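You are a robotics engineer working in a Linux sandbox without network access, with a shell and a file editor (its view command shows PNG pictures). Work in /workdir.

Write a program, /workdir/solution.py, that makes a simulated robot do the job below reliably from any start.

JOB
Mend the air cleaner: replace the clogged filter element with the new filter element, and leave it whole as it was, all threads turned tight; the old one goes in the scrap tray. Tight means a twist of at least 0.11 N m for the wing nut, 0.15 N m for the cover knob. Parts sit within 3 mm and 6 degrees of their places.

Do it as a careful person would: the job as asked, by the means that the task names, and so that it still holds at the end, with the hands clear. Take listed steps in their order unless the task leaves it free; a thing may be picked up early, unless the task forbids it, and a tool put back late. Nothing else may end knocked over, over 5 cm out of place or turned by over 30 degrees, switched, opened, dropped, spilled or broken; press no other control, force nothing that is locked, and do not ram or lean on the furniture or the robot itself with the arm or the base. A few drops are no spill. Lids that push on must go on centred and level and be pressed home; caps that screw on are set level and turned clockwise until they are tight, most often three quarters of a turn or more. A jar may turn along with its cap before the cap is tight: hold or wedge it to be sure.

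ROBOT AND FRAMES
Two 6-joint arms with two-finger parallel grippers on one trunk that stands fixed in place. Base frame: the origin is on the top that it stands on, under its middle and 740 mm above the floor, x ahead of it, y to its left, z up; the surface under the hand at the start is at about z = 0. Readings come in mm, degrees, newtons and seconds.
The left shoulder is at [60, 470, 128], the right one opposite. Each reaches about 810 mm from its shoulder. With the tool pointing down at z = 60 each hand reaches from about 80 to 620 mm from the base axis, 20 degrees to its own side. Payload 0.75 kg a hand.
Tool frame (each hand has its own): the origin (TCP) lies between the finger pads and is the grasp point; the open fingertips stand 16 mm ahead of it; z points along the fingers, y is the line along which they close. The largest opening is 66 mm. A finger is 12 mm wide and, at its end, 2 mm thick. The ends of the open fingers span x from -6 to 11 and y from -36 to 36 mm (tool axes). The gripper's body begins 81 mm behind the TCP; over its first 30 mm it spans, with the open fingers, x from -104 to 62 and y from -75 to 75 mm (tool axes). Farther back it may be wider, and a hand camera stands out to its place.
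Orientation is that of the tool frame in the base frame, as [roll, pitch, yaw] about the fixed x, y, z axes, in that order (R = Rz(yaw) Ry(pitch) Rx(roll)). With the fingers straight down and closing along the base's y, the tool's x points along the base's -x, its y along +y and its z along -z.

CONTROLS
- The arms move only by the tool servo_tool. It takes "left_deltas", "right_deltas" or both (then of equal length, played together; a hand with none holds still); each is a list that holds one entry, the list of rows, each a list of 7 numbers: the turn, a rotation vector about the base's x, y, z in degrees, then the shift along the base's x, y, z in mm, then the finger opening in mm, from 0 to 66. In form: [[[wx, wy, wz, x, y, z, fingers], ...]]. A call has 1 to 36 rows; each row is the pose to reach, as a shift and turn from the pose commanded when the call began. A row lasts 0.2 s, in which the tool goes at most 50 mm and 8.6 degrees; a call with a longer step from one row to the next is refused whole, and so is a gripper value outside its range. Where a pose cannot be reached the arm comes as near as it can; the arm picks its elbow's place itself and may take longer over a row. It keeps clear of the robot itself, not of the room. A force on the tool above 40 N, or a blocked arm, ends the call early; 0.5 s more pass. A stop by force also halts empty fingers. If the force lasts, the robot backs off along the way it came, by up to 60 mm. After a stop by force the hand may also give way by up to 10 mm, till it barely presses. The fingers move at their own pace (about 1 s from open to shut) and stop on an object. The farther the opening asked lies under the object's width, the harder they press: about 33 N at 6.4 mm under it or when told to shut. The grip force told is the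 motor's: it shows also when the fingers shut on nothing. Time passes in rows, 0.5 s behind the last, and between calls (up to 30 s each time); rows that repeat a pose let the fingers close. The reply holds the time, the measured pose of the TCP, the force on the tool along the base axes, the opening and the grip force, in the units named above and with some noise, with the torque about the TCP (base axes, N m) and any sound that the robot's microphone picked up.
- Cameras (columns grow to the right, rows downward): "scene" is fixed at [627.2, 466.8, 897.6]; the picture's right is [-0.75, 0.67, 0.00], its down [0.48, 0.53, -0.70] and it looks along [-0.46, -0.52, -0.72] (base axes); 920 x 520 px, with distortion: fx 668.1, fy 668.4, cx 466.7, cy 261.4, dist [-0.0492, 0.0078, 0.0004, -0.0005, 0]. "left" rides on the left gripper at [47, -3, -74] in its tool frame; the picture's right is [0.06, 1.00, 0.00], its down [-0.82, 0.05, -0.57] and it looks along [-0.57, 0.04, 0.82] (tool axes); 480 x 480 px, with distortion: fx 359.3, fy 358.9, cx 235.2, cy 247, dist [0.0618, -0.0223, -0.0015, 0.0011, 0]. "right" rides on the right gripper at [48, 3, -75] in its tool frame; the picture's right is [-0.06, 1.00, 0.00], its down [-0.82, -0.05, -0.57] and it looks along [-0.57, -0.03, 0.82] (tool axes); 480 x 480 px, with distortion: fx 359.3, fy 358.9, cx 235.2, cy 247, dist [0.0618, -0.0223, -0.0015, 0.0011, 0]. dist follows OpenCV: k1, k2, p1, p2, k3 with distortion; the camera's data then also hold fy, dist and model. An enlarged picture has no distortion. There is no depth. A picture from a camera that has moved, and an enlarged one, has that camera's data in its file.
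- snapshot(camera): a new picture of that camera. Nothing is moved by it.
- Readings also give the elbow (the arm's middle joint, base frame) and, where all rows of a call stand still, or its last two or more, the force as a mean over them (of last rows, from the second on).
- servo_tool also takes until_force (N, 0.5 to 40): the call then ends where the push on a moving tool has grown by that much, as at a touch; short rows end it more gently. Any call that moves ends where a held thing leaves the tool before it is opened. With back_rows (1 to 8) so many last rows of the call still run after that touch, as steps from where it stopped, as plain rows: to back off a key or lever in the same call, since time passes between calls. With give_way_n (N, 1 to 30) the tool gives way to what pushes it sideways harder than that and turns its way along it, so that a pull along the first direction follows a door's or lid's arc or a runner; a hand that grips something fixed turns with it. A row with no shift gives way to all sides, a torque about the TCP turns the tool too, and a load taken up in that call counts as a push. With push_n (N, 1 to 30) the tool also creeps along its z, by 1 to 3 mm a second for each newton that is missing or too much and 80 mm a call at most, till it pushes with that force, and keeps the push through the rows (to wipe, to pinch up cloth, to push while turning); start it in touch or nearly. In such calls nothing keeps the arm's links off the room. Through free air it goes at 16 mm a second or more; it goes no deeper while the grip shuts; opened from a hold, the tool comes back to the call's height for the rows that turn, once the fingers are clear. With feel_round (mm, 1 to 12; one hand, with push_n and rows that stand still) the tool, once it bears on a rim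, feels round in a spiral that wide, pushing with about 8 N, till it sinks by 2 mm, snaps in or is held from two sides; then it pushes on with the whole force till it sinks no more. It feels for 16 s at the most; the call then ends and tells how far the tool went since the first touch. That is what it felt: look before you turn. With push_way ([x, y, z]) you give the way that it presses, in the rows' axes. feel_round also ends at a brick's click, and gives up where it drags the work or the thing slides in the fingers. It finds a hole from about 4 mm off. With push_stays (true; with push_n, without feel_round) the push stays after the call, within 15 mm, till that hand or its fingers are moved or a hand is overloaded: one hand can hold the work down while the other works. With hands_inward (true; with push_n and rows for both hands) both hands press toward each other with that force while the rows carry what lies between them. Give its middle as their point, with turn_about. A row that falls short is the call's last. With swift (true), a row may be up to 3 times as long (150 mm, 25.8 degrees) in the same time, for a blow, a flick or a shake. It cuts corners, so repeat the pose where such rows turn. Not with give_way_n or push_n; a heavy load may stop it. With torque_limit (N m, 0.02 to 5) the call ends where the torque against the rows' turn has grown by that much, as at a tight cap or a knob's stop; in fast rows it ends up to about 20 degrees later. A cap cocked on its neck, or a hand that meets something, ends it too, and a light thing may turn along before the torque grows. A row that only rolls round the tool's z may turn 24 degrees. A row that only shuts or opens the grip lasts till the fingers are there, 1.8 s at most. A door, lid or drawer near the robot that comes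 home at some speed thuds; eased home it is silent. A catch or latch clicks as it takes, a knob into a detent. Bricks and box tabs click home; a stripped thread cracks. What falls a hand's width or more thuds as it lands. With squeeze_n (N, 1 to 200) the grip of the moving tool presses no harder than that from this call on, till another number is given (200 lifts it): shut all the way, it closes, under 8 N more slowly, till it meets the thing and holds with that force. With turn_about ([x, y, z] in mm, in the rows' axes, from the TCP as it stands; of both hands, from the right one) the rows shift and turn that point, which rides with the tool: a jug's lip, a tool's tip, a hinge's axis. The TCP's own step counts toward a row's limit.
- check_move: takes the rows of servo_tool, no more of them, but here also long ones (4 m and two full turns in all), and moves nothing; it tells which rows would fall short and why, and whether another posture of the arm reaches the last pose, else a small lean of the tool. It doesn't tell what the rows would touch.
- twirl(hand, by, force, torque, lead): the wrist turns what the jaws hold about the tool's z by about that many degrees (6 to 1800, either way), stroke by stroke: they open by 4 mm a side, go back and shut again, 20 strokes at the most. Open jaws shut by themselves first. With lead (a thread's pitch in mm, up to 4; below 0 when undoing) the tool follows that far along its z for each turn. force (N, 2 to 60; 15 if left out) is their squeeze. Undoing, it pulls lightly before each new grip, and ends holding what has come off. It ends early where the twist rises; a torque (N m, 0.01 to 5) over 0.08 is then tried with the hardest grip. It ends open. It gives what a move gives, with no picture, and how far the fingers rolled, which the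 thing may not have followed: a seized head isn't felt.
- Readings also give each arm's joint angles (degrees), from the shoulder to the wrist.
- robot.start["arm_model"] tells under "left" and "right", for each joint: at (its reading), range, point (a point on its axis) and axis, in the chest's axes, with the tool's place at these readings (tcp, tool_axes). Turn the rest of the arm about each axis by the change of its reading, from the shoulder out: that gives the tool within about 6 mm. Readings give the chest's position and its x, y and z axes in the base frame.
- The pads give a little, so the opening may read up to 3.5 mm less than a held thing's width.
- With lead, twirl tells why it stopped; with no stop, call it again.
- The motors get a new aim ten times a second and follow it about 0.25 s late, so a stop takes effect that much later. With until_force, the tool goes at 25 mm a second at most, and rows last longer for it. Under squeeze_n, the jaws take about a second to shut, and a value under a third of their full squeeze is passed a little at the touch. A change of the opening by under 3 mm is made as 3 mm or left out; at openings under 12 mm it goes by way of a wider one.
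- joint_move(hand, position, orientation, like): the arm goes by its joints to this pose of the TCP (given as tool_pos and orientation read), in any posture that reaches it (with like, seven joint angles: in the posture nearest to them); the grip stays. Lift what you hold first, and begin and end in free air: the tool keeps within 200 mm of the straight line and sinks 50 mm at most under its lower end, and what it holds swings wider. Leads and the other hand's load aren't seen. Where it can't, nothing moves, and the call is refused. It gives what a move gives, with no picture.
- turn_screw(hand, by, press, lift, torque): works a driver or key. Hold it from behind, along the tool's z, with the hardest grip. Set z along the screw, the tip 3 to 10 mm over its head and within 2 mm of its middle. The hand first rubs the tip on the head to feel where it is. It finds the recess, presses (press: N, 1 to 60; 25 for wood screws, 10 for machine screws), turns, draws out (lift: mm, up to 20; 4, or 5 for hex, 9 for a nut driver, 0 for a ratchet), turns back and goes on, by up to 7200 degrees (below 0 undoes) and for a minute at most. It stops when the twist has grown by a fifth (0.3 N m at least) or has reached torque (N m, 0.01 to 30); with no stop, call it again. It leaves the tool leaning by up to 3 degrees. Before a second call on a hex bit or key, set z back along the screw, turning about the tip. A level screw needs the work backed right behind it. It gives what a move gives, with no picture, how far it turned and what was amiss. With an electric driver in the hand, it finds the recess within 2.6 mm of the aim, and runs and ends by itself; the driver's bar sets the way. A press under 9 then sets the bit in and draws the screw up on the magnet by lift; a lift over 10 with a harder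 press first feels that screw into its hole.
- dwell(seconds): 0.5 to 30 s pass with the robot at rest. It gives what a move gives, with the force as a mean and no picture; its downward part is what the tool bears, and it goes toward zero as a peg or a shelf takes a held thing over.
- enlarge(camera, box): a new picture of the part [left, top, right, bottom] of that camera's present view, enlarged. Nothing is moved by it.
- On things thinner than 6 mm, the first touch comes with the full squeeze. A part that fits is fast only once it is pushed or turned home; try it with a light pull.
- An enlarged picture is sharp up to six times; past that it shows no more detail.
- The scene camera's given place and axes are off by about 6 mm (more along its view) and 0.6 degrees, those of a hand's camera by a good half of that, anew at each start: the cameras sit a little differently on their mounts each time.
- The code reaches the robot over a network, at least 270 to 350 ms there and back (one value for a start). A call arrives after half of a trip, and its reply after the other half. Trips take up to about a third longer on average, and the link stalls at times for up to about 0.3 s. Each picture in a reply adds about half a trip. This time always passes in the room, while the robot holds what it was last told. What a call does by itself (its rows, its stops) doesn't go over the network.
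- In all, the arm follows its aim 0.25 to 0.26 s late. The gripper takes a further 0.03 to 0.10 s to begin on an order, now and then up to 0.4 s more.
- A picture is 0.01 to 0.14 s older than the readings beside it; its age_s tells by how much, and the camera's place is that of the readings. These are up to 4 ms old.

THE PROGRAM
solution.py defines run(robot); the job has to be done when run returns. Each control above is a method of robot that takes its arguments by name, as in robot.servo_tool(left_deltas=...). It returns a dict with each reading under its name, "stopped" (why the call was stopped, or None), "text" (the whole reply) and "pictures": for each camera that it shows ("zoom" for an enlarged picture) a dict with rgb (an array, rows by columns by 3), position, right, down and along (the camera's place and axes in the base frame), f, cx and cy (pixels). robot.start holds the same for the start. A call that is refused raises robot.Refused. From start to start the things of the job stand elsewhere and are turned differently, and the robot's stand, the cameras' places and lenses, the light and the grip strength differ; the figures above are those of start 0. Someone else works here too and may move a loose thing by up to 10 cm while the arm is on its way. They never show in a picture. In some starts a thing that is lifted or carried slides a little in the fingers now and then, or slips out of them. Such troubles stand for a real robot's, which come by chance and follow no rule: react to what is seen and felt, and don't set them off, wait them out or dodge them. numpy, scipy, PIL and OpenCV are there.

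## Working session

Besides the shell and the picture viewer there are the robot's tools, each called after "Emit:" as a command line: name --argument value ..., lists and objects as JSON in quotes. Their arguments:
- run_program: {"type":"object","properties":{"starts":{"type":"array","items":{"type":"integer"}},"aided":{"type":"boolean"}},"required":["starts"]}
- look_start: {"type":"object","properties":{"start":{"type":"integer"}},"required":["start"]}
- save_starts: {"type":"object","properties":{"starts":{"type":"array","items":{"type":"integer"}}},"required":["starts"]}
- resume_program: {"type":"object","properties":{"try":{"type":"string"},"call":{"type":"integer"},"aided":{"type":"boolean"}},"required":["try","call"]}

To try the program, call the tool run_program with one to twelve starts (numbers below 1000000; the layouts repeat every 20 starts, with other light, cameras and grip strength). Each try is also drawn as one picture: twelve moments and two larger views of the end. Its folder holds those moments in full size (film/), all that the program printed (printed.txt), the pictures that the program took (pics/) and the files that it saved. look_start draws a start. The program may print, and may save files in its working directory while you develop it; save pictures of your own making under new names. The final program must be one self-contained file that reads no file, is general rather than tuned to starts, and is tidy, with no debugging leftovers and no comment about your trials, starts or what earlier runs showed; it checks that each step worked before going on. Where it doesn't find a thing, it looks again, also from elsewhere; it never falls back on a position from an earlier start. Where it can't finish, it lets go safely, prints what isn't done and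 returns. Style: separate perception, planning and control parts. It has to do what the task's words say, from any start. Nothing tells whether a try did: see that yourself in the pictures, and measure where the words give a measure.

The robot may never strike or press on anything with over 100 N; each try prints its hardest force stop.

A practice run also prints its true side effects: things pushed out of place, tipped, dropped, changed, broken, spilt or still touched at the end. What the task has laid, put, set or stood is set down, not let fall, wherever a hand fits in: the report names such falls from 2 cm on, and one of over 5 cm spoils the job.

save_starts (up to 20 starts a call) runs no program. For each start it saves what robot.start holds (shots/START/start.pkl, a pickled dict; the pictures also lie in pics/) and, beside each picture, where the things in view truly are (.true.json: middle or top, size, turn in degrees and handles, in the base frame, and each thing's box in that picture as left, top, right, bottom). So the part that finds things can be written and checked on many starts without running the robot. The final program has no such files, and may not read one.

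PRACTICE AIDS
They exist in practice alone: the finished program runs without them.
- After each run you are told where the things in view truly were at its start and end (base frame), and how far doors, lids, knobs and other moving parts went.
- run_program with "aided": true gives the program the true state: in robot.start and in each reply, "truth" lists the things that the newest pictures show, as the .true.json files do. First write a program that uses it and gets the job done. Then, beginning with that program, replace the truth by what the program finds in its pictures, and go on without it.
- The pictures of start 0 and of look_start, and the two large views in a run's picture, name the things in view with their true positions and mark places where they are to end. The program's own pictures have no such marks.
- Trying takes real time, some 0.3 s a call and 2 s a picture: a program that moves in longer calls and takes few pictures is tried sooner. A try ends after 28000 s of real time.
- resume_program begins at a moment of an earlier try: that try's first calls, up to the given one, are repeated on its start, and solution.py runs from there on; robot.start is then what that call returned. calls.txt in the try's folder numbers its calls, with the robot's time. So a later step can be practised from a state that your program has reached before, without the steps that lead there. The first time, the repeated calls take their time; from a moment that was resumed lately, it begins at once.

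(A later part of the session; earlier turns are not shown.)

```bash
cd /workdir && cat src/g_job.py | head -420
```

```text
# ======================================================================
# The job
# ======================================================================

CLEAR_HEIGHT = 140.0
NOT_HOME = 3.0  # a part that sits higher than this over its seat has not gone on


class Workplace:
    """Takes the two arms about the bench and keeps track of what lies where."""

    def __init__(self, robot):
        self.robot = robot
        self.arms = [Arm(robot, side) for side in ("left", "right")]
        self.bench = Bench()
        self.busy = None  # the arm that is out over the bench
        self.setbacks = 0  # in the present step; after each, a round part is taken from another side
        self.arm = self.cleaner = self.axis = self.heading = None

    # ---- Moving about ----

    def other(self, arm):
        return self.arms[arm is self.arms[0]]

    @staticmethod
    def station(arm, ahead, inward, swing):
        side = np.sign(arm.shoulder[1])
        return downward(arm.shoulder + [ahead, -side * inward, 170], -side * swing)

    def withdraw(self, arm):
        """Take a hand to its own side of the bench."""
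        self.fly(arm, self.station(arm, 160, 90, 45))
        self.busy = None

    def fly(self, arm, hand, opening=None):
        """Go to a pose by way of a height at which the hand and its load clear everything."""
        if self.busy is self.other(arm):
            self.withdraw(self.busy)
        self.busy, start = arm, arm.hand
        height = CLEAR_HEIGHT + (arm.part.hold if arm.part else 25)
        route = []
        if norm((hand - start)[:2, 3]) > 15 or abs(arm.twist(hand) - arm.twist(start)) > 15:
            route = [arm.within_reach(nudged(end, [0, 0, height - end[2, 3]]))
                     for end in (start, hand) if end[2, 3] < height - 2]
        arm.travel(*route, hand, opening=None if arm.part else opening)
        arm.anchor()

    def approach(self, arm, hand, height, opening=None):
        self.fly(arm, nudged(hand, [0, 0, height + 21]), opening)
        arm.hover(hand, height)

    # ---- Looking about ----

    def view_from(self, arm, hand):
        self.fly(arm, arm.within_reach(hand), 66)
        view = arm.look()
        if arm.part:
            view.hide(placed(arm.part.shape, arm.load), 20)
        return view

    def view_of(self, arm, where, swing=0):
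        """A view from above of a place on the bench."""
        heading = arm.bearing(where[:3, 3]) + swing
        return self.view_from(arm, downward(np.r_[where[:2, 3], 220] - 65 * along(heading), heading))

    def lookouts(self, arm):
        """Views of an arm's half of the bench."""
        for station in ((110, 80, 120), (130, 80, 85), (280, 90, 90), (250, 300, 90), (90, 270, 90)):
            yield self.view_from(arm, self.station(arm, *station))

    def first_views(self):
        yield View(self.robot.snapshot(camera="scene")["pictures"]["scene"])
        for arm in self.arms:
            yield from self.lookouts(arm)

    def views_around(self, arm, where):
        for swing in (0, 70, -70):
            yield self.view_of(arm, where, swing)

    def search_views(self, arm, near):
        yield from self.views_around(arm, near)
        for each in (arm, self.other(arm)):
            yield from self.lookouts(each)

    def survey(self):
        """Find the things, choose the arm that works on the cleaner and learn the errors of both arms."""
        for arm in self.arms:
            self.withdraw(arm)
        cleaner = spare = None
        for view in self.first_views():
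            cleaner = find(view, CLEANER, spread=LOOSELY) if cleaner is None else cleaner
            spare = find(view, NEW_ELEMENT, spread=LOOSELY) if spare is None else spare
            if cleaner is not None and spare is not None:
                break
        else:
            raise Trouble("the air cleaner or the new filter element is nowhere to be seen")
        self.axis = cleaner[:3, 3] * [1, 1, 0]
        self.cleaner = upright(self.axis, yaw_of(cleaner))
        self.arm = max(self.arms, key=lambda arm: min(arm.reach_left(self.axis), arm.reach_left(spare[:3, 3])))
        self.heading = self.arm.facing(self.axis, yaw_of(cleaner))
        self.bench.put(CLEANER, self.cleaner)
        self.bench.put(NEW_ELEMENT, spare)
        for arm in (self.other(self.arm), self.arm):
            self.calibrate(arm)
            for view in self.lookouts(arm):
                self.bench.add_view(view)
                for thing in (NEW_ELEMENT, TRAY):
                    self.bench.put(thing, find(view, thing, self.bench.places.get(thing)))
        self.bench.places[POST] = pose(self.arm.errors[6:9])
        if TRAY not in self.bench.places and self.take_stock(self.other(self.arm), self.cleaner, [TRAY]):
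            raise Trouble("the scrap tray is nowhere to be seen")

    def calibrate(self, arm):
        """Look at the cleaner from several sides and fit the arm's errors to how it shows."""
        ahead, side = arm.facing(self.axis, self.heading), np.sign(arm.shoulder[1])
        posts = [(0, 110, 215), (25, 180, 185), (-25, 170, 185)]
        if arm is self.arm:
            posts += [(-45, 45, 190), (0, 20, 172), (70, 25, 185), (120, 40, 185), (155, 20, 172)]
        sightings = []
        for swing, back, z in posts:
            heading = ahead + side * swing
            view = self.view_from(arm, downward(self.axis - back * along(heading) + [0, 0, z], heading))
            radius = 15 if len(sightings) > 1 else 70
            seen = locate(view, CLEANER.shape, self.cleaner, radius, 0 if sightings else 30, LOOSELY)
            if convincing(seen):
                sightings.append((arm.angles, self.cleaner @ inverse(seen.pose) @ arm.hand))
                arm.fit_errors(sightings)
                view.camera = arm.hand @ arm.mount
                self.bench.add_view(view)
        if len(sightings) < 0.6 * len(posts):
            raise Trouble(f"the {arm.side} hand's camera does not make out the air cleaner")

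    def loose_things(self):
        return [thing for thing in (TRAY, *PARTS) if thing in self.bench.places]

    def take_stock(self, arm, near, things):
        """Look around a place, then over the whole bench, till these things are found. Returns those that are not."""
        for view in self.search_views(arm, near):
            found = {thing: find(view, thing, self.bench.places.get(thing, near)) for thing in things}
            for thing, where in found.items():
                self.bench.put(thing, where)
            self.bench.add_view(view)
            things = [thing for thing in things if found[thing] is None]
            if not things:
                break
        return things

    def checked(self, arm, plan):
        """Plan a place on the bench and look at it; plan anew if something has been moved there."""
        for _ in range(3):
            where = plan()
            view = self.view_of(arm, where)
            if not self.bench.surprises(view, where[:3, 3]).any():
                return where
            for thing in self.loose_things():
                last = self.bench.places[thing]
                seen = find(view, thing, last)
                if seen is not None and 5 < norm((seen - last)[:2, 3]) < 130:
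                    self.bench.put(thing, seen)
            self.bench.block(self.bench.surprises(view, where[:3, 3]))
        return plan()

    def see_on_bench(self, view, thing):
        """The pose of a thing, which is sought where it was last seen and else anywhere in the view."""
        last = self.bench.places[thing]
        seen = locate(view, thing.shape, last, 12, thing.period)
        where = seen.pose if convincing(seen) else find(view, thing, last)
        if where is None:
            raise Trouble(f"the {thing.name} is not where it was")
        self.bench.put(thing, where)
        return where

    def see_held(self, arm):
        """Measure how the held part lies in the fingers. Tells whether that is anything like it should."""
        part, view = arm.part, arm.look()
        if norm(arm.load[:2, 3] - self.axis[:2]) < 10:
            view.hide(self.stud_over(part, arm.load[2, 3]))
        for rocking in (3, 0.3):  # a slight lean shows too poorly to be believed
            seen = locate(view, part.shape, arm.load, 6, 0 if part.bulky else min(part.period, 72),
                          (3, 1, 2, 0.3, rocking, 1 if part.bulky else 6))
            if norm(gap(arm.load, seen.pose)[3:5]) > (1.8 if part is NEW_ELEMENT else 4):
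                break
        if convincing(seen):
            arm.held = inverse(arm.hand) @ seen.pose
        return convincing(seen)

    def stud_over(self, part, z):
        """What sticks out of a part that sits at that height."""
        return placed(stud(z + (8 if part is NUT else part.height)), self.cleaner)

    # ---- Picking up and putting down ----

    def grip_at(self, arm, part, where, heading=None):
        if heading is None:
            heading = arm.facing(self.axis, self.heading) + (part.period < 180) * (0, 45, -45)[self.setbacks % 3]
        return plan_grip(self.bench.obstacles(part, RESERVED), arm, part, where, heading)

    def pick(self, arm, part):
        """Take a part from the bench. What lies out of an arm's reach is brought nearer by the other arm."""
        where = self.checked(arm, lambda: self.bench.places[part])
        if not can_take(arm, part, where[:3, 3]):
            if not can_take(self.other(arm), part, where[:3, 3]):
                raise Trouble(f"the {part.name} is out of reach")
            self.pick(self.other(arm), part)
            self.park(self.other(arm))
        for _ in range(4):
            aim = self.grip_at(arm, part, self.bench.places[part])
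            self.approach(arm, aim @ pose([0, 0, -40]), 0, bench_opening(part))
            hand = self.grip_at(arm, part, self.see_on_bench(arm.look(), part), heading_of(aim))
            if norm(gap(aim, hand)[:3]) < 8 and abs(gap(aim, hand)[5]) < 10:
                break
        else:
            raise Trouble(f"the hand does not get over the {part.name}")
        if tilt_of(hand) > 12:
            arm.go_straight(hand @ pose([0, 0, -15]))
            arm.shift(hand)
        elif arm.glide(hand @ pose([0, 0, -6]), longest=9) > 0:
            raise Trouble(f"the fingers ran into something at the {part.name}")
        else:
            arm.settle(nudged(hand, [0, 0, -2 if part is WASHER else 0]), 6 if part in SCRAP else 3)
        where = self.see_on_bench(arm.look(), part)
        hand = self.grip_at(arm, part, where, heading_of(hand))
        ahead, aside, below = (hand - arm.hand)[:3, 3] @ arm.hand[:3, :3]
        if abs(ahead) > (10 if part in SCRAP else 4) or abs(aside) > 4 or below > 4:
            raise Trouble(f"the fingers are not around the {part.name}")
        arm.grasp(part, where)
        del self.bench.places[part]
        arm.rise(40)

    def set_down(self, arm, where):
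        """Stand the held part at a place and let go of it."""
        part = arm.part
        heading = heading_of(self.grip_at(arm, part, where))
        self.approach(arm, arm.pose_for(where, heading), 20)
        lies_well = self.see_held(arm)
        hand = arm.pose_for(where, heading)
        if lies_well and arm.glide(nudged(hand, [0, 0, 7])) > 7:
            raise Trouble(f"something is in the way of the {part.name}")
        arm.glide(nudged(hand, [0, 0, -8]), longest=3, force=3.5)
        self.bench.put(part, upright([*arm.load[:2, 3], where[2, 3]], yaw_of(arm.load)))
        arm.release(bench_opening(part))
        arm.rise(40)
        self.see_on_bench(arm.look(), part)

    def taker_of(self, part):
        """The arm that takes a part from the bench to where it is to end."""
        if part in SCRAP:
            return max(self.arms, key=lambda arm: arm.reach_left(self.bench.places[TRAY][:3, 3]))
        return self.arm

    def room_for(self, arm, part):
        """A place near the cleaner where an arm can put a part down for the arm that is to take it."""
        obstacles = self.bench.obstacles(RESERVED if part in SCRAP else None)
        if self.taker_of(part) is arm:
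            return plan_place(obstacles, [arm], part, self.heading, self.axis - 60 * along(self.heading))
        return plan_place(obstacles, self.arms, part, self.heading, self.axis * [1, 0, 0])

    def park(self, arm):
        plan = partial(self.room_for, arm, arm.part)
        self.set_down(arm, plan() if arm.part.bulky else self.checked(arm, plan))


class Job(Workplace):
    """The work on the cleaner's stud, and the order of the steps."""

    def __init__(self, robot):
        super().__init__(robot)
        self.raised = dict.fromkeys(PARTS, 0.0)  # how far above its seat a part sits while it is on the stud
        self.homes = {}  # where each part showed on the stud, seen from the hand that was about to take it
        self.dodge = np.zeros(2)  # how far the new element is aimed away from where it has caught on the sleeve
        self.to_do = ([("take off", self.remove, part) for part in (KNOB, COVER, NUT, WASHER, SEAL, OLD_ELEMENT)]
                      + [("fit", self.install, part) for part in (NEW_ELEMENT, SEAL, WASHER, NUT, COVER, KNOB)]
                      + [("scrap", self.scrap, OLD_ELEMENT)])

    # ---- Seeing parts on the stud ----

    def height_of(self, part):
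        return part.seat + max(0.0, self.raised[part])

    def sight_on_stud(self, view, part, z):
        """The pose of a part that is taken to sit on the stud at that height, and how far off that it shows."""
        seen = locate(view, part.shape, nudged(self.cleaner, [0, 0, z]), 4, 0 if part.bulky else part.period,
                      (1.5, 1.5, 1.5, 0.5, 0.5, 4))
        return seen.pose, norm(seen.pose[:3, 3] - self.axis - [0, 0, z]) if convincing(seen) else np.inf

    def see_on_stud(self, part):
        view = self.arm.look()
        view.hide(self.stud_over(part, self.height_of(part)))
        where, miss = self.sight_on_stud(view, part, self.height_of(part))
        if miss > 5:
            raise Trouble(f"the {part.name} is not in its place")
        return where

    def seek_on_stud(self, part):
        """Tells whether a part is on the stud at any height, and notes that height."""
        expected = self.height_of(part)
        for swing in (0, 40):
            heading = self.heading + swing * np.sign(self.arm.shoulder[1])
            z = max(STUD_TIP + 12, expected + part.hold + 35)
            view = self.view_from(self.arm, downward(self.axis + [0, 0, z], heading))
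            view.hide(self.stud_over(part, expected))
            miss, z = self.sight_on_stud(view, part, expected)[1], expected
            if miss > 3:
                others = np.arange(part.seat, STUD_TIP - part.bore + 3, 6)
                miss, z = min([(miss - 1, z)] + [(self.sight_on_stud(view, part, z)[1], z) for z in others])
            if miss < 4:
                self.raised[part] = z - part.seat
                return True
        return False

    def see_sleeve(self):
        for back, z in ((15, 125), (35, 145), (50, 170)):
            view = self.view_from(self.arm, downward(self.axis - back * along(self.heading) + [0, 0, z], self.heading))
            view.hide(placed(stud(OLD_ELEMENT.seat), self.cleaner))
            seen = locate(view, SLEEVE.shape, nudged(self.cleaner, [0, 0, OLD_ELEMENT.seat]), 16, 30,
                          (3, 3, 0.5, 0.3, 0.3, 5))
            if convincing(seen):
                return seen.pose
        raise Trouble("the foam sleeve is not in its place")

    def centre_sleeve(self):
        """Slide the loose sleeve to the middle if it is off. Returns the place for the element that goes into it."""
        arm, z = self.arm, SLEEVE_TOP + 5
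        middle = np.mean([self.homes.get(part, self.cleaner)[:2, 3] for part in (WASHER, SEAL, OLD_ELEMENT)], axis=0)
        for allowed in (1.2, 1.2, 1.4, 1.6, 2.0, 2.5):
            sleeve = self.see_sleeve()
            offset, skew = sleeve[:2, 3] - middle, wrapped(yaw_of(sleeve) - self.heading, 180)
            if norm(offset) < allowed and abs(skew) < 2.5:
                return upright([*(middle + 0.8 * offset + self.dodge), 0], yaw_of(sleeve))
            hand = downward([*sleeve[:2, 3], z], self.heading + skew)
            self.approach(arm, hand, 20, 66)
            if arm.glide(hand, longest=5) > 3:
                raise Trouble("the fingers ran into something at the foam sleeve")
            arm.trim(hand)
            arm.grip(53)
            arm.shift(downward([*middle, z], self.heading))
            arm.grip(66)
            arm.rise(40)
        raise Trouble("the foam sleeve does not stay in the middle")

    # ---- Off the stud and onto it ----

    def over_stud(self, part, heading):
        return downward(self.axis + [0, 0, self.height_of(part) + part.hold], heading)

    def grasp_on_stud(self, part):
        arm, hand = self.arm, self.over_stud(part, self.heading)
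        self.approach(arm, hand, 28, part.opening)
        hand[:2, 3] = (hand[:2, 3] + self.see_on_stud(part)[:2, 3]) / 2
        arm.glide(nudged(hand, [0, 0, 7]))
        if arm.glide(hand, longest=3.5) > 3:
            raise Trouble(f"the fingers ran into something at the {part.name}")
        arm.relax()
        where = self.see_on_stud(part)
        self.homes.setdefault(part, where)
        arm.grasp(part, upright([*where[:2, 3], self.height_of(part)], yaw_of(where)))

    def lift_off(self, arm):
        """Draw the held part up off the stud, if it is on it. Tells whether it is free."""
        if norm(arm.load[:2, 3] - self.axis[:2]) > 15 or arm.load[2, 3] > STUD_TIP + 6:
            return True
        top = nudged(arm.hand, [0, 0, STUD_TIP + 9 - arm.load[2, 3]])
        for count in range(7):
            aim = nudged(top, spiral(count))
            if count:
                arm.glide(nudged(aim, [0, 0, arm.hand[2, 3] - top[2, 3] - 4]), longest=2.5, force=3)
            if arm.glide(aim, longest=8, force=10) < 3:
                return True
        return False

    def slide_on(self, part, heading, home):
        """Lower the held part over the stud, feeling round in a spiral wherever it catches."""
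        arm, level, count = self.arm, STUD_TIP - part.bore, 0
        self.raised[part] = THREAD_LENGTH if part in TIGHT else 0.0
        rest = self.height_of(part)
        enough = rest + NOT_HOME * (2 if part is NUT else 1)
        arm.nose = part.hold if part is NEW_ELEMENT else 0.0

        def hand(z):
            return arm.pose_for(upright(np.r_[home[:2, 3], z] + spiral(count), yaw_of(home)), heading)

        for _ in range(24):
            error, reached = gap(arm.hand, hand(level)), np.inf
            if norm(error[:2]) < 4 and norm(error[3:]) < 2.2:
                arm.glide(hand(level + 4), longest=4.5)
                arm.trim(hand(level + 4))
                arm.glide(hand(rest - 5), longest=3.5, force=4)
                reached = arm.load[2, 3]
                if reached > enough:
                    level, count = reached, (count + 1) % 9 if reached > level - 4 else 0
                    arm.glide(hand(level + 7.5), longest=9, force=10)
            elif part is NEW_ELEMENT and level < SLEEVE_TOP + 5:
                self.dodge += np.clip(8 * arm.load[:2, 2], -0.7, 0.7)  # it swings toward the end that has caught
                raise Trouble(f"the {part.name} catches on the foam sleeve")
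            else:
                level = STUD_TIP - part.bore
                self.lift_off(arm)
                self.approach(arm, hand(level), 13)
            if not self.see_held(arm):
                raise Trouble(f"the {part.name} lies askew in the fingers")
            if max(reached, arm.load[2, 3] - NOT_HOME) <= enough:
                return
        raise Trouble(f"the {part.name} does not go on")

    # ---- Threads ----

    def sweep(self):
        """The least and greatest heading of a screwing stroke. They keep the wrist off its stops and the post."""
        bearing = self.arm.bearing(self.axis)
        middle = bearing - np.clip(bearing, -65, 65)
        return middle - 90, middle + 90

    def sweep_heading(self):
        return self.arm.bearing(self.axis) + self.arm.twist(self.arm.hand)

    def grasp_to_turn(self, part, way):
        """Take a fresh hold of the knob or the nut, to turn it anticlockwise (way 1) or clockwise (-1)."""
        arm, start = self.arm, self.sweep()[way < 0]
```

```bash
cd /workdir && cat src/g_job.py | sed -n 420,640p; cat src/z_run.py
```

```text
        arm, start = self.arm, self.sweep()[way < 0]
        hand = self.over_stud(part, start)
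        if norm((hand - arm.hand)[:3, 3]) > 15 or arm.opening != part.opening:
            self.approach(arm, hand, 14, part.opening)
        else:
            arm.travel(nudged(hand, [0, 0, 12]), pace=20)
        where = upright(self.axis + [0, 0, self.height_of(part)], start)
        if part is NUT:
            wings = yaw_of(self.see_on_stud(NUT))
            heading = start + way * np.clip((way * (wings - start) + 35) % 180 - 35, -10, 120)
            hand, where = self.over_stud(part, heading), upright(where[:3, 3], wings)
            if abs(heading - start) > 8:
                arm.travel(nudged(hand, [0, 0, 16]), pace=20)
            arm.grip(23)
        if arm.glide(hand, longest=4) > 3.5:
            raise Trouble(f"the fingers ran into something at the {part.name}")
        if arm.hand[2, 3] < hand[2, 3] - 2.5:
            arm.glide(hand, longest=4)
        arm.grasp(part, where)

    def follows_pull(self):
        return self.arm.glide(nudged(self.arm.hand, [0, 0, 5]), longest=2, force=5) == 0

    def unscrew(self, part):
        """Turn a part until it comes free, and keep hold of it."""
        arm = self.arm
        for _ in range(24):
            self.grasp_to_turn(part, 1)
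            angle = self.sweep()[1] - self.sweep_heading()
            if not arm.roll(self.axis, angle, PITCH * angle / 360, pace=15):
                raise Trouble(f"the hand was stopped while it turned the {part.name}")
            self.raised[part] = min(self.raised[part] + PITCH * angle / 360, THREAD_LENGTH)
            if self.raised[part] > 4.4 and self.follows_pull():
                return
            arm.release(part.opening)
            if part not in self.homes and self.raised[part] > 2.5:
                self.homes[part] = self.see_on_stud(part)
        raise Trouble(f"the {part.name} does not come off")

    def screw_tight(self, part):
        arm, (end, _) = self.arm, self.sweep()
        while self.raised[part] > -3 * PITCH:
            fresh = arm.part is not None
            if not fresh:
                self.grasp_to_turn(part, -1)
            start = self.sweep_heading()
            pace = 5 if self.raised[part] < 1.7 else 7.5 if fresh else 15
            ran = arm.roll(self.axis, end - start, PITCH * (end - start) / 360, 3 if fresh else 0, pace, torque_limit=0.12)
            tight = not ran and self.wind_up(part, end - 10)
            if fresh and part is KNOB and self.follows_pull():
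                raise Trouble("the cover knob has not caught its thread")
            self.raised[part] -= PITCH * max(start - self.sweep_heading(), 30) / 360
            arm.release(part.opening)
            if tight:
                return
        raise Trouble(f"the {part.name} does not get tight")

    def wind_up(self, part, end):
        """Turn on in small steps. Tells whether the twist has come to well over what counts as tight."""
        peak = 0.0
        for _ in range(50):
            if self.sweep_heading() < end:
                break
            torque = self.arm.wind(4)
            peak = max(peak, torque)
            if peak > TIGHT[part] + 0.19 or (peak > TIGHT[part] + 0.1 and torque < 0.6 * peak):
                return True
        return False

    # ---- The steps ----

    def remove(self, part):
        if part in self.bench.places:
            return
        if part.bulky:
            self.checked(self.arm, partial(self.room_for, self.arm, part))
        if part in TIGHT:
            self.unscrew(part)
        else:
            self.grasp_on_stud(part)
        if not self.lift_off(self.arm):
            raise Trouble(f"the {part.name} sticks on the stud")
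        self.park(self.arm)

    def install(self, part):
        arm = self.arm
        if self.raised[part] > NOT_HOME:
            self.remove(part)
        if part in self.bench.places:
            home = self.centre_sleeve() if part is NEW_ELEMENT else self.homes.get(part, self.cleaner)
            self.pick(arm, part)
            self.slide_on(part, self.sweep()[1] if part in TIGHT else self.heading, home)
        if part in TIGHT:
            self.screw_tight(part)
        elif arm.part:
            arm.release(part.opening)
        arm.rise(25)
        if not self.seek_on_stud(part) or self.raised[part] > NOT_HOME:
            raise Trouble(f"the {part.name} has not gone home")

    def in_tray(self, part):
        """Look for the tray. Tells whether a part has been set down inside it."""
        arm = self.taker_of(part)
        if self.take_stock(arm, self.bench.places[TRAY], [TRAY]):
            raise Trouble("the scrap tray is nowhere to be seen")
        return np.all(np.abs((inverse(self.bench.places[TRAY]) @ self.bench.places[part])[:2, 3]) < 40)

    def scrap(self, part):
        for _ in range(3):
            if self.in_tray(part):
                return
            arm = self.taker_of(part)
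            self.pick(arm, part)
            self.set_down(arm, nudged(self.bench.places[TRAY], [0, 0, TRAY_FLOOR]))
        raise Trouble(f"the {part.name} does not get into the tray")

    # ---- Mishaps ----

    def free_hand(self, arm):
        """Put down whatever a hand holds, or leave it on the stud if it is fast there."""
        if arm.part and self.lift_off(arm):
            self.park(arm)
        elif arm.opening == 0:
            arm.release(min(66.0, arm.width + 16))

    @staticmethod
    def let_go(arm):
        """Lower what a hand still holds till it rests on something, and open the fingers."""
        if arm.part:
            arm.glide(nudged(arm.hand, [0, 0, -arm.hand[2, 3]]), longest=5)
            arm.release(66)

    def seek(self, arm, part, near):
        """Find all that lies about, and with it a part that may have fallen. Returns the part in the form that it has."""
        forms = [form for form in PARTS if form.name == part.name]
        for form in forms:
            self.bench.places.pop(form, None)
        missing = self.take_stock(arm, near, list({*forms, *self.loose_things()}))
        for form in forms:
            if form not in missing:
                near = self.bench.places[form]
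                if lies_flat(near):
                    return form
        for spot in (self.cleaner, near):
            views = list(self.views_around(self.arm, spot))
            for form in forms:
                where = find_fallen(views, form, spot)
                if where is not None:
                    self.bench.put(form, where)
                    return form
        raise Trouble(f"the {part.name} is nowhere to be seen")

    def stand_cover_up(self):
        """Take the toppled cover by its upper side, roll it past its balance and let it settle on its rim."""
        arm = self.arm
        self.pick(arm, TOPPLED_COVER)
        hand = plan_tipping(self.bench.obstacles(), arm)
        self.fly(arm, nudged(hand, [0, 0, 35]))
        arm.go_straight(hand)
        arm.release(66)
        arm.go_straight(hand @ pose([0, 0, -45]))
        arm.rise(150)
        if self.take_stock(arm, hand, [COVER]):
            raise Trouble("the cover does not stand up")

    def recover(self, part):
        """Free the hands, find out where the part is now, and move it to the bench if it lies awry."""
        arm = self.busy or self.arm
        near = self.bench.places.get(part, arm.hand)
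        for each in (arm, self.other(arm)):
            self.free_hand(each)
        if part not in self.bench.places and self.seek_on_stud(part):
            if not part.bulky or self.raised[part] <= NOT_HOME:
                return
        form = self.seek(arm, part, near)
        where = self.bench.places[form]
        if form in SCRAP:
            self.to_do = [(verb, step, form if each is part else each) for verb, step, each in self.to_do]
        if form is TOPPLED_COVER:
            self.stand_cover_up()
        elif norm((where - self.cleaner)[:2, 3]) < 2.5 and tilt_of(where) < 4:  # it is on the stud after all
            self.raised[form] = self.bench.places.pop(form)[2, 3] - form.seat
        elif not lies_flat(where):
            self.pick(self.arm, form)
            self.free_hand(self.arm)

    def do_next_step(self, tries=8):
        for self.setbacks in range(tries):
            try:
                if self.setbacks:
                    self.recover(self.to_do[0][2])
                _, step, part = self.to_do[0]
                step(part)
                del self.to_do[0]
                return
            except Trouble:
                if self.setbacks == tries - 1:
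                    raise

    def mend(self):
        self.survey()
        self.bench.places[RESERVED] = self.room_for(self.arm, OLD_ELEMENT)
        while self.to_do:
            self.do_next_step()

    def leave(self):
        """Let go safely and take both hands away."""
        for arm in sorted(self.arms, key=lambda arm: arm is not self.busy):
            for action in (self.free_hand, self.let_go, self.withdraw):
                try:
                    action(arm)
                except (Trouble, self.robot.Refused) as trouble:
                    print(f"While clearing the {arm.side} hand: {trouble}.")


def run(robot):
    job = Job(robot)
    try:
        job.mend()
    except (Trouble, robot.Refused) as trouble:
        print(f"Stopped because {trouble}.")
        print("Not done: " + "; ".join(f"{verb} the {part.name}" for verb, _, part in job.to_do) + ".")
    job.leave()
```

```bash
cd /workdir && cat src/e_chain.py src/f_arm.py
```

```text
# ======================================================================
# Control: one arm
# ======================================================================

JOINTS = [0, 1, 3, 4, 5, 6]  # those of the readings that move
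SWING, SHOULDER, ELBOW, WRIST = 0, 1, 2, [3, 4, 5]
PADS = pose([3.0, 0, 0])  # the middle of the pads in the tool's axes; "hand" poses are those of this point


class Chain:
    """Kinematics of one arm."""

    def __init__(self, start, side):
        model = start["arm_model"][side]
        chest = pose(start["chest position"], axes_of(start["chest axes"]))
        self.zero = np.array(model["at"])[JOINTS]
        self.points = carried(chest, np.array(model["point"])[JOINTS])
        self.axes = np.array(model["axis"])[JOINTS] @ chest[:3, :3].T
        self.axes /= np.linalg.norm(self.axes, axis=1, keepdims=True)
        self.hand = chest @ pose(model["tcp"], axes_of(model["tool_axes"])) @ PADS
        self.span = norm(self.points[2] - self.points[1]) + norm(self.points[4] - self.points[2])
        self.hand_length = norm(self.hand[:3, 3] - self.points[4])

    def forward(self, angles):
        """The hand's pose, and its step for one degree of each joint."""
        link, axes, points = np.eye(4), [], []
        for axis, point, angle in zip(self.axes, self.points, angles - self.zero):
            axes.append(link[:3, :3] @ axis)
            points.append(carried(link, point))
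            spin = turn(axis * angle)
            link = link @ pose(point - spin @ point, spin)
        hand = link @ self.hand
        shifts = np.radians(np.cross(axes, hand[:3, 3] - np.array(points)))
        return hand, np.vstack([shifts.T, np.array(axes).T])

    def solve(self, hand, guess):
        """Joint angles near the guess for a hand pose."""
        angles = np.array(guess, float)
        for _ in range(30):
            reached, slopes = self.forward(angles)
            step = np.linalg.lstsq(slopes, gap(reached, hand), rcond=1e-6)[0]
            angles += step * min(1.0, 20 / (np.abs(step).max() + 1e-9))
            if np.abs(step).max() < 1e-3:
                break
        return angles


class Arm:
    """Moves one hand in true coordinates, against the errors of its readings and the friction of its joints."""

    def __init__(self, robot, side):
        self.robot, self.side = robot, side
        self.chain = Chain(robot.start, side)
        self._note(robot.start)
        self.ways = np.zeros(6)
        self.drag = {1: [6.0], -1: [4.0]}
        self.command, self.adrift = self.read, True  # adrift: the robot's commanded pose is only roughly known
        self.opening = min(self.width, 66.0)
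        self.errors = np.zeros(13)
        self.mount = None
        self.gains = None
        self.part, self.held = None, None
        self.nose = 0.0  # how far ahead of the hand lies the point that is steered

    def _note(self, reply):
        def reading(name):
            return np.array(reply[f"{self.side}_{name}"], float)

        axes = Rotation.from_euler("xyz", reading("orientation"), degrees=True).as_matrix()
        self.read = pose(reading("tool_pos"), axes) @ PADS
        self.posture = reading("joint angles")
        self.angles = self.chain.solve(self.read, self.posture[JOINTS])
        self.width = float(reading("width"))
        self.force = reading("contact_force")
        self.torque = reading("torque")
        self.stopped = reply["stopped"]
        self.fell_short = "out of reach" in reply["text"]

    def true_pose(self, angles, errors=None):
        """The hand's true pose at joint angles as they are read."""
        errors = self.errors if errors is None else errors
        hand = nudged(self.chain.forward(angles + errors[:6])[0], errors[6:9])
        return hand @ pose([*errors[9:11], 0], turn([*errors[11:13], 0]))

    @property
    def hand(self):
        return self.true_pose(self.angles)

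    @property
    def shoulder(self):
        return self.chain.points[1] + self.errors[6:9]

    def bearing(self, position):
        """The direction from the shoulder to a position."""
        x, y, _ = position - self.shoulder
        return np.degrees(np.arctan2(y, x))

    def facing(self, position, yaw):
        """Of the two headings along a yaw, the one that leads away from the shoulder."""
        bearing = self.bearing(position)
        return bearing + wrapped(yaw - bearing, 180)

    def twist(self, hand):
        return wrapped(heading_of(hand) - self.bearing(hand[:3, 3]))

    def reach_left(self, position):
        """How much farther the arm could stretch with the fingers straight down at a position."""
        return self.chain.span - norm(position + [0, 0, self.chain.hand_length] - self.shoulder)

    def within_reach(self, hand):
        """The pose, drawn toward the shoulder as far as needed."""
        inward = -3 * along(self.bearing(hand[:3, 3]))
        for _ in range(100):
            if self.reach_left(hand[:3, 3]) < 8:
                hand = nudged(hand, inward)
        return hand

    def fit_errors(self, sightings):
        """Explain sightings (joint angles, true pose) by offsets of the joints, the base and the hand."""
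        spread = np.r_[[3] * 6, 25, 25, 3, 1, 1, 0.3, 0.3]

        def misses(errors):
            gaps = [gap(self.true_pose(angles, errors), true) for angles, true in sightings]
            return np.r_[np.ravel(gaps / np.repeat([0.3, 0.12], 3)), errors / spread]

        self.errors = least_squares(misses, self.errors, loss="soft_l1", f_scale=2, x_scale=spread).x

    def _angles_for(self, hand, guess):
        """Joint angles, as they will read, for a true pose."""
        plain = hand @ inverse(pose([*self.errors[9:11], 0], turn([*self.errors[11:13], 0])))
        return self.chain.solve(nudged(plain, -self.errors[6:9]), guess + self.errors[:6]) - self.errors[:6]

    def _aim(self, angles):
        return self.chain.forward(angles)[0]

    def _lag(self):
        return self.chain.solve(self.command, self.angles) - self.angles

    def _lead(self, angles, ways):
        """How far the aim of each joint has to lead it to turn it one way (1), the other (-1) or not at all (0)."""
        lever = norm((self._aim(angles)[:3, 3] - self.chain.points[1])[:2])
        sag = np.array([0.03, -lever / 405, -0.35, 0, -0.1, 0.03])
        friction = np.array([0.15, lever / 590, 0.36, 0.12, 0.16, 0.15])
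        return sag + ways * friction

    def play(self, commands, **options):
        """Run through commanded poses. Tells whether the rows ran to their end."""
        rows, last = [], self.command @ inverse(PADS)
        for command in commands:
            step = gap(last, command @ inverse(PADS))
            count = int(max(norm(step[:3]) / 48, norm(step[3:]) / (25 if options.get("swift") else 8.4))) + 1
            rows += [nudged(last, step * (k + 1) / count) for k in range(count)]
            last = rows[-1]
        for first in range(0, len(rows), 36):
            start = self.command @ inverse(PADS)
            deltas = [[*np.roll(gap(start, row), 3).tolist(), float(self.opening)] for row in rows[first:first + 36]]
            self._note(self.robot.servo_tool(**{f"{self.side}_deltas": [deltas]}, **options))
            self.command = rows[first:first + 36][-1] @ PADS
            if self.stopped or self.fell_short:
                lag = np.clip(0 if self.stopped else self._lag(), self._lead(self.angles, -1), self._lead(self.angles, 1))
                self.command, self.adrift = self._aim(self.angles + lag), True
            if self.stopped:
                break
        if self.part and (self.width < 1.5 or "left the tool" in (self.stopped or "")):
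            part, self.part, self.nose = self.part, None, 0.0
            raise Trouble(f"the {part.name} left the fingers")
        return not self.stopped

    def anchor(self):
        """In free air, tell the robot the commanded pose outright if the two have come apart."""
        if self.adrift:
            tool = self.command @ inverse(PADS)
            angles = Rotation.from_matrix(tool[:3, :3]).as_euler("xyz", degrees=True)
            try:
                self._note(self.robot.joint_move(hand=self.side, position=tool[:3, 3].tolist(),
                                                 orientation=angles.tolist(), like=self.posture.tolist()))
            except self.robot.Refused:
                return
            self.adrift = bool(self.stopped)

    def _follow(self, hands, **options):
        """Go through true poses, leading each joint by its friction."""
        commands, angles = [], self.angles
        for hand in hands:
            earlier, angles = angles, self._angles_for(hand, angles)
            self.ways = np.clip((angles - earlier) / 0.06, -1, 1)
            commands.append(self._aim(angles + self._lead(angles, self.ways)))
        return self.play(commands, **options)

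    def travel(self, *hands, opening=None, pace=7):
        """Go through free air by way of these poses, never rolling the wrist through its end stop."""
        self.opening = self.opening if opening is None else opening
        path = [self.hand]
        for end in hands:
            start = path[-1]
            leans = [inverse(downward(p[:3, 3], heading_of(p))) @ p for p in (start, end)]
            lean = gap(*leans)[3:]
            swing = self.twist(end) - self.twist(start) + wrapped(self.bearing(end[:3, 3]) - self.bearing(start[:3, 3]))
            count = int(max(norm(end[:3, 3] - start[:3, 3]) / 30, (abs(swing) + norm(lean)) / pace)) + 1
            path += [downward(start[:3, 3] * (1 - share) + end[:3, 3] * share, heading_of(start) + swing * share)
                     @ nudged(leans[0], np.r_[0, 0, 0, lean * share]) for share in np.arange(1, count + 1) / count]
        if not self._follow(path[1:], swift=pace > 8):
            raise Trouble(f"the {self.side} hand was stopped on its way")

    def _slopes(self):
        hand, slopes = self.chain.forward(self.angles + self.errors[:6])
        slopes[:3] += np.radians(np.cross(slopes[3:].T, self.nose * hand[:3, 2])).T
        return slopes

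    def _gap_to(self, target):
        nose = pose([0, 0, self.nose])
        return gap(self.hand @ nose, target @ nose)

    def _turns(self, shift, joints):
        """Turns of only these joints for a short step, true in place and as near as can be in direction."""
        weights, turns = np.repeat([1, 0.2], 3), np.zeros(6)
        turns[joints] = np.linalg.lstsq(self._slopes()[:, joints] * weights[:, None], shift * weights, rcond=None)[0]
        return turns

    def _step(self, turns, ways=None):
        """Turn the joints a little. One that has stuck so far keeps part of the lead that it had."""
        self.ways = np.sign(turns) * (np.abs(turns) > 0.04) if ways is None else ways
        edge = self._lead(self.angles, self.ways)
        beyond = self._lag() - edge
        return self.play([self._aim(self.angles + turns + edge + 0.6 * beyond * (self.ways * beyond >= 0))])

    def _note_drag(self, way):
        """After a rise (way 1) or descent (-1) through free air, note the force that the joints' friction shows as."""
        if np.all((self.ways * self._slopes()[2] * way)[[SHOULDER, ELBOW]] > 0):
            self.drag[way] = self.drag[way][-6:] + [-way * self.force[2]]

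    def hover(self, target, height):
        """Come down the last 21 mm to a height over the target, with the hand set true, ready to glide."""
        for above in (14, 7, 0):
            shift = self._gap_to(nudged(target, [0, 0, height + above]))
            shift[2] = min(shift[2], -3)
            turns = self._turns(shift, [SWING, SHOULDER, ELBOW, *WRIST])
            if self._step(turns if abs(turns[SWING]) > 0.15 else self._turns(shift, [SHOULDER, ELBOW, *WRIST])):
                self._note_drag(-1)

    def go_straight(self, target):
        """Go slowly along a straight line. Tells whether nothing stopped the hand."""
        step = gap(self.hand, target)
        count = int(norm(step[:3]) / 12) + 1
        return self._follow([nudged(self.hand, step * (k + 1) / count) for k in range(count)])

    def rise(self, height):
        """Go straight up through free air."""
        if self.go_straight(nudged(self.hand, [0, 0, height])):
            self._note_drag(1)

    def _steering(self, target):
        """The step to a pose. A hand that has come to lean is held by something and is not steered sideways."""
        error = self._gap_to(target)
        error[:2] *= ramp(norm(error[3:5]), 3.5, 2.5)
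        return error

    def glide(self, target, longest=7.0, force=5.0):
        """Rise or sink to a pose in steps that each make up for the sideways error of the last.

        Shoulder and elbow never turn back, so that their friction shows as a steady force.
        Returns how far short of the target's height the hand was held up by a force beyond that, or 0.
        """
        way, earlier = int(np.sign(target[2, 3] - self.hand[2, 3])), []
        for _ in range(60):
            error = self._steering(target)
            left = error[2] * way
            if left < 0.7:
                return 0.0
            pushed = earlier and -way * self.force[2] > np.median(self.drag[way]) + force
            if pushed or (len(earlier) > 3 and earlier[-4] - left < 0.5):
                break
            earlier.append(left)
            shift = np.r_[np.clip(error[:2], -3, 3), way * left / np.ceil(left / longest), 0.4 * error[3:5], error[5]]
            onward = way * np.sign(self._slopes()[2])
            turns = self._turns(shift, [SHOULDER, ELBOW, *WRIST])
            turns = self._turns(shift, [j for j in (SHOULDER, ELBOW) if turns[j] * onward[j] > 0] + WRIST)
            ways = np.sign(turns) * (np.abs(turns) > 0.04)
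            ways[[SHOULDER, ELBOW]] = onward[[SHOULDER, ELBOW]]
            if not self._step(turns, ways):
                break
        return max(0.0, (target[2, 3] - self.hand[2, 3]) * way)

    def settle(self, target, depth):
        """Glide the last few mm to a pose, ending no more than depth under it, or to a touch."""
        for _ in range(3):
            if -depth < self.hand[2, 3] - target[2, 3] < 0.7:
                return
            if self.glide(target, longest=3, force=3) > 0:
                return self.relax()

    def trim(self, target, within=0.45):
        """Bring the hand right over or under a pose by the wrist alone, which has the least friction."""
        for _ in range(6):
            error = self._steering(target) * [1, 1, 0, 0, 0, 1]
            if norm(error[:2]) < within:
                return
            self._step(self._turns(error, WRIST))

    def shift(self, target):
        """Go a short way sideways to a pose, and get there closely."""
        for _ in range(2):
            if self._follow([target]):
                break
        self.trim(target)

    def relax(self):
        """Stop pushing on whatever the hand touches."""
        self.play([self._aim(self.angles + self._lead(self.angles, 0))])

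    def grip(self, opening, squeeze=200):
        self.opening = opening
        self.play([self.command], squeeze_n=squeeze)

    def grasp(self, part, where):
        """Shut the fingers on a part that lies at that pose."""
        self.grip(0, part.squeeze)
        if abs(self.width - part.width) > 3:
            raise Trouble(f"the fingers missed the {part.name}")
        held = inverse(self.hand) @ where
        yaw = yaw_of(where) - heading_of(self.hand)
        yaw = yaw - wrapped(yaw, 180) if part.bulky else yaw if part.period else 0
        self.part, self.held = part, pose(held[:3, 3] * [1, 0, 1], np.diag([-1.0, 1.0, -1.0]) @ turn([0, 0, yaw]))

    def pose_for(self, where, heading):
        """The hand's pose, near that heading, that brings the held part to a place."""
        spin = heading - heading_of(where @ inverse(self.held))
        spin -= wrapped(spin, 180) if self.part.bulky else 0
        return where @ upright([0, 0, 0], spin) @ inverse(self.held)

    @property
    def load(self):
        """The pose of the held part."""
        return self.hand @ self.held

    def release(self, opening):
        self.part, self.nose = None, 0.0
        self.relax()
        self.grip(opening)

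    def roll(self, axis, angle, rise=0.0, press=0.0, pace=7.5, **options):
        """Turn the hand about an upright axis, anticlockwise as seen from above, aiming press mm too low."""
        start, count = self.hand, int(abs(angle) / pace) + 1
        return self._follow([
            pose(axis + turn([0, 0, angle * share]) @ (start[:3, 3] - axis) + [0, 0, rise * share - press],
                 turn([0, 0, angle * share]) @ start[:3, :3])
            for share in np.arange(1, count + 1) / count], swift=pace > 8, **options)

    def wind(self, angle):
        """Turn the hand's aim clockwise a little further. Returns the torque against that."""
        self.play([self.command @ pose(axes=turn([0, 0, angle]))])
        return self.torque[2]

    def look(self):
        """A view from the hand's camera once the arm has settled, with the fingers masked."""
        self._note(self.robot.dwell(seconds=0.5))
        view = View(self.robot.snapshot(camera=self.side)["pictures"][self.side], self.gains)
        self.gains = view.gains
        if self.mount is None:
            self.mount = fit_mount(view, inverse(self.read) @ view.camera, self.width)
        view.camera = self.hand @ self.mount
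        view.hide(placed(fingers(self.width) + finger_roots(self.width), self.hand))
        return view
```

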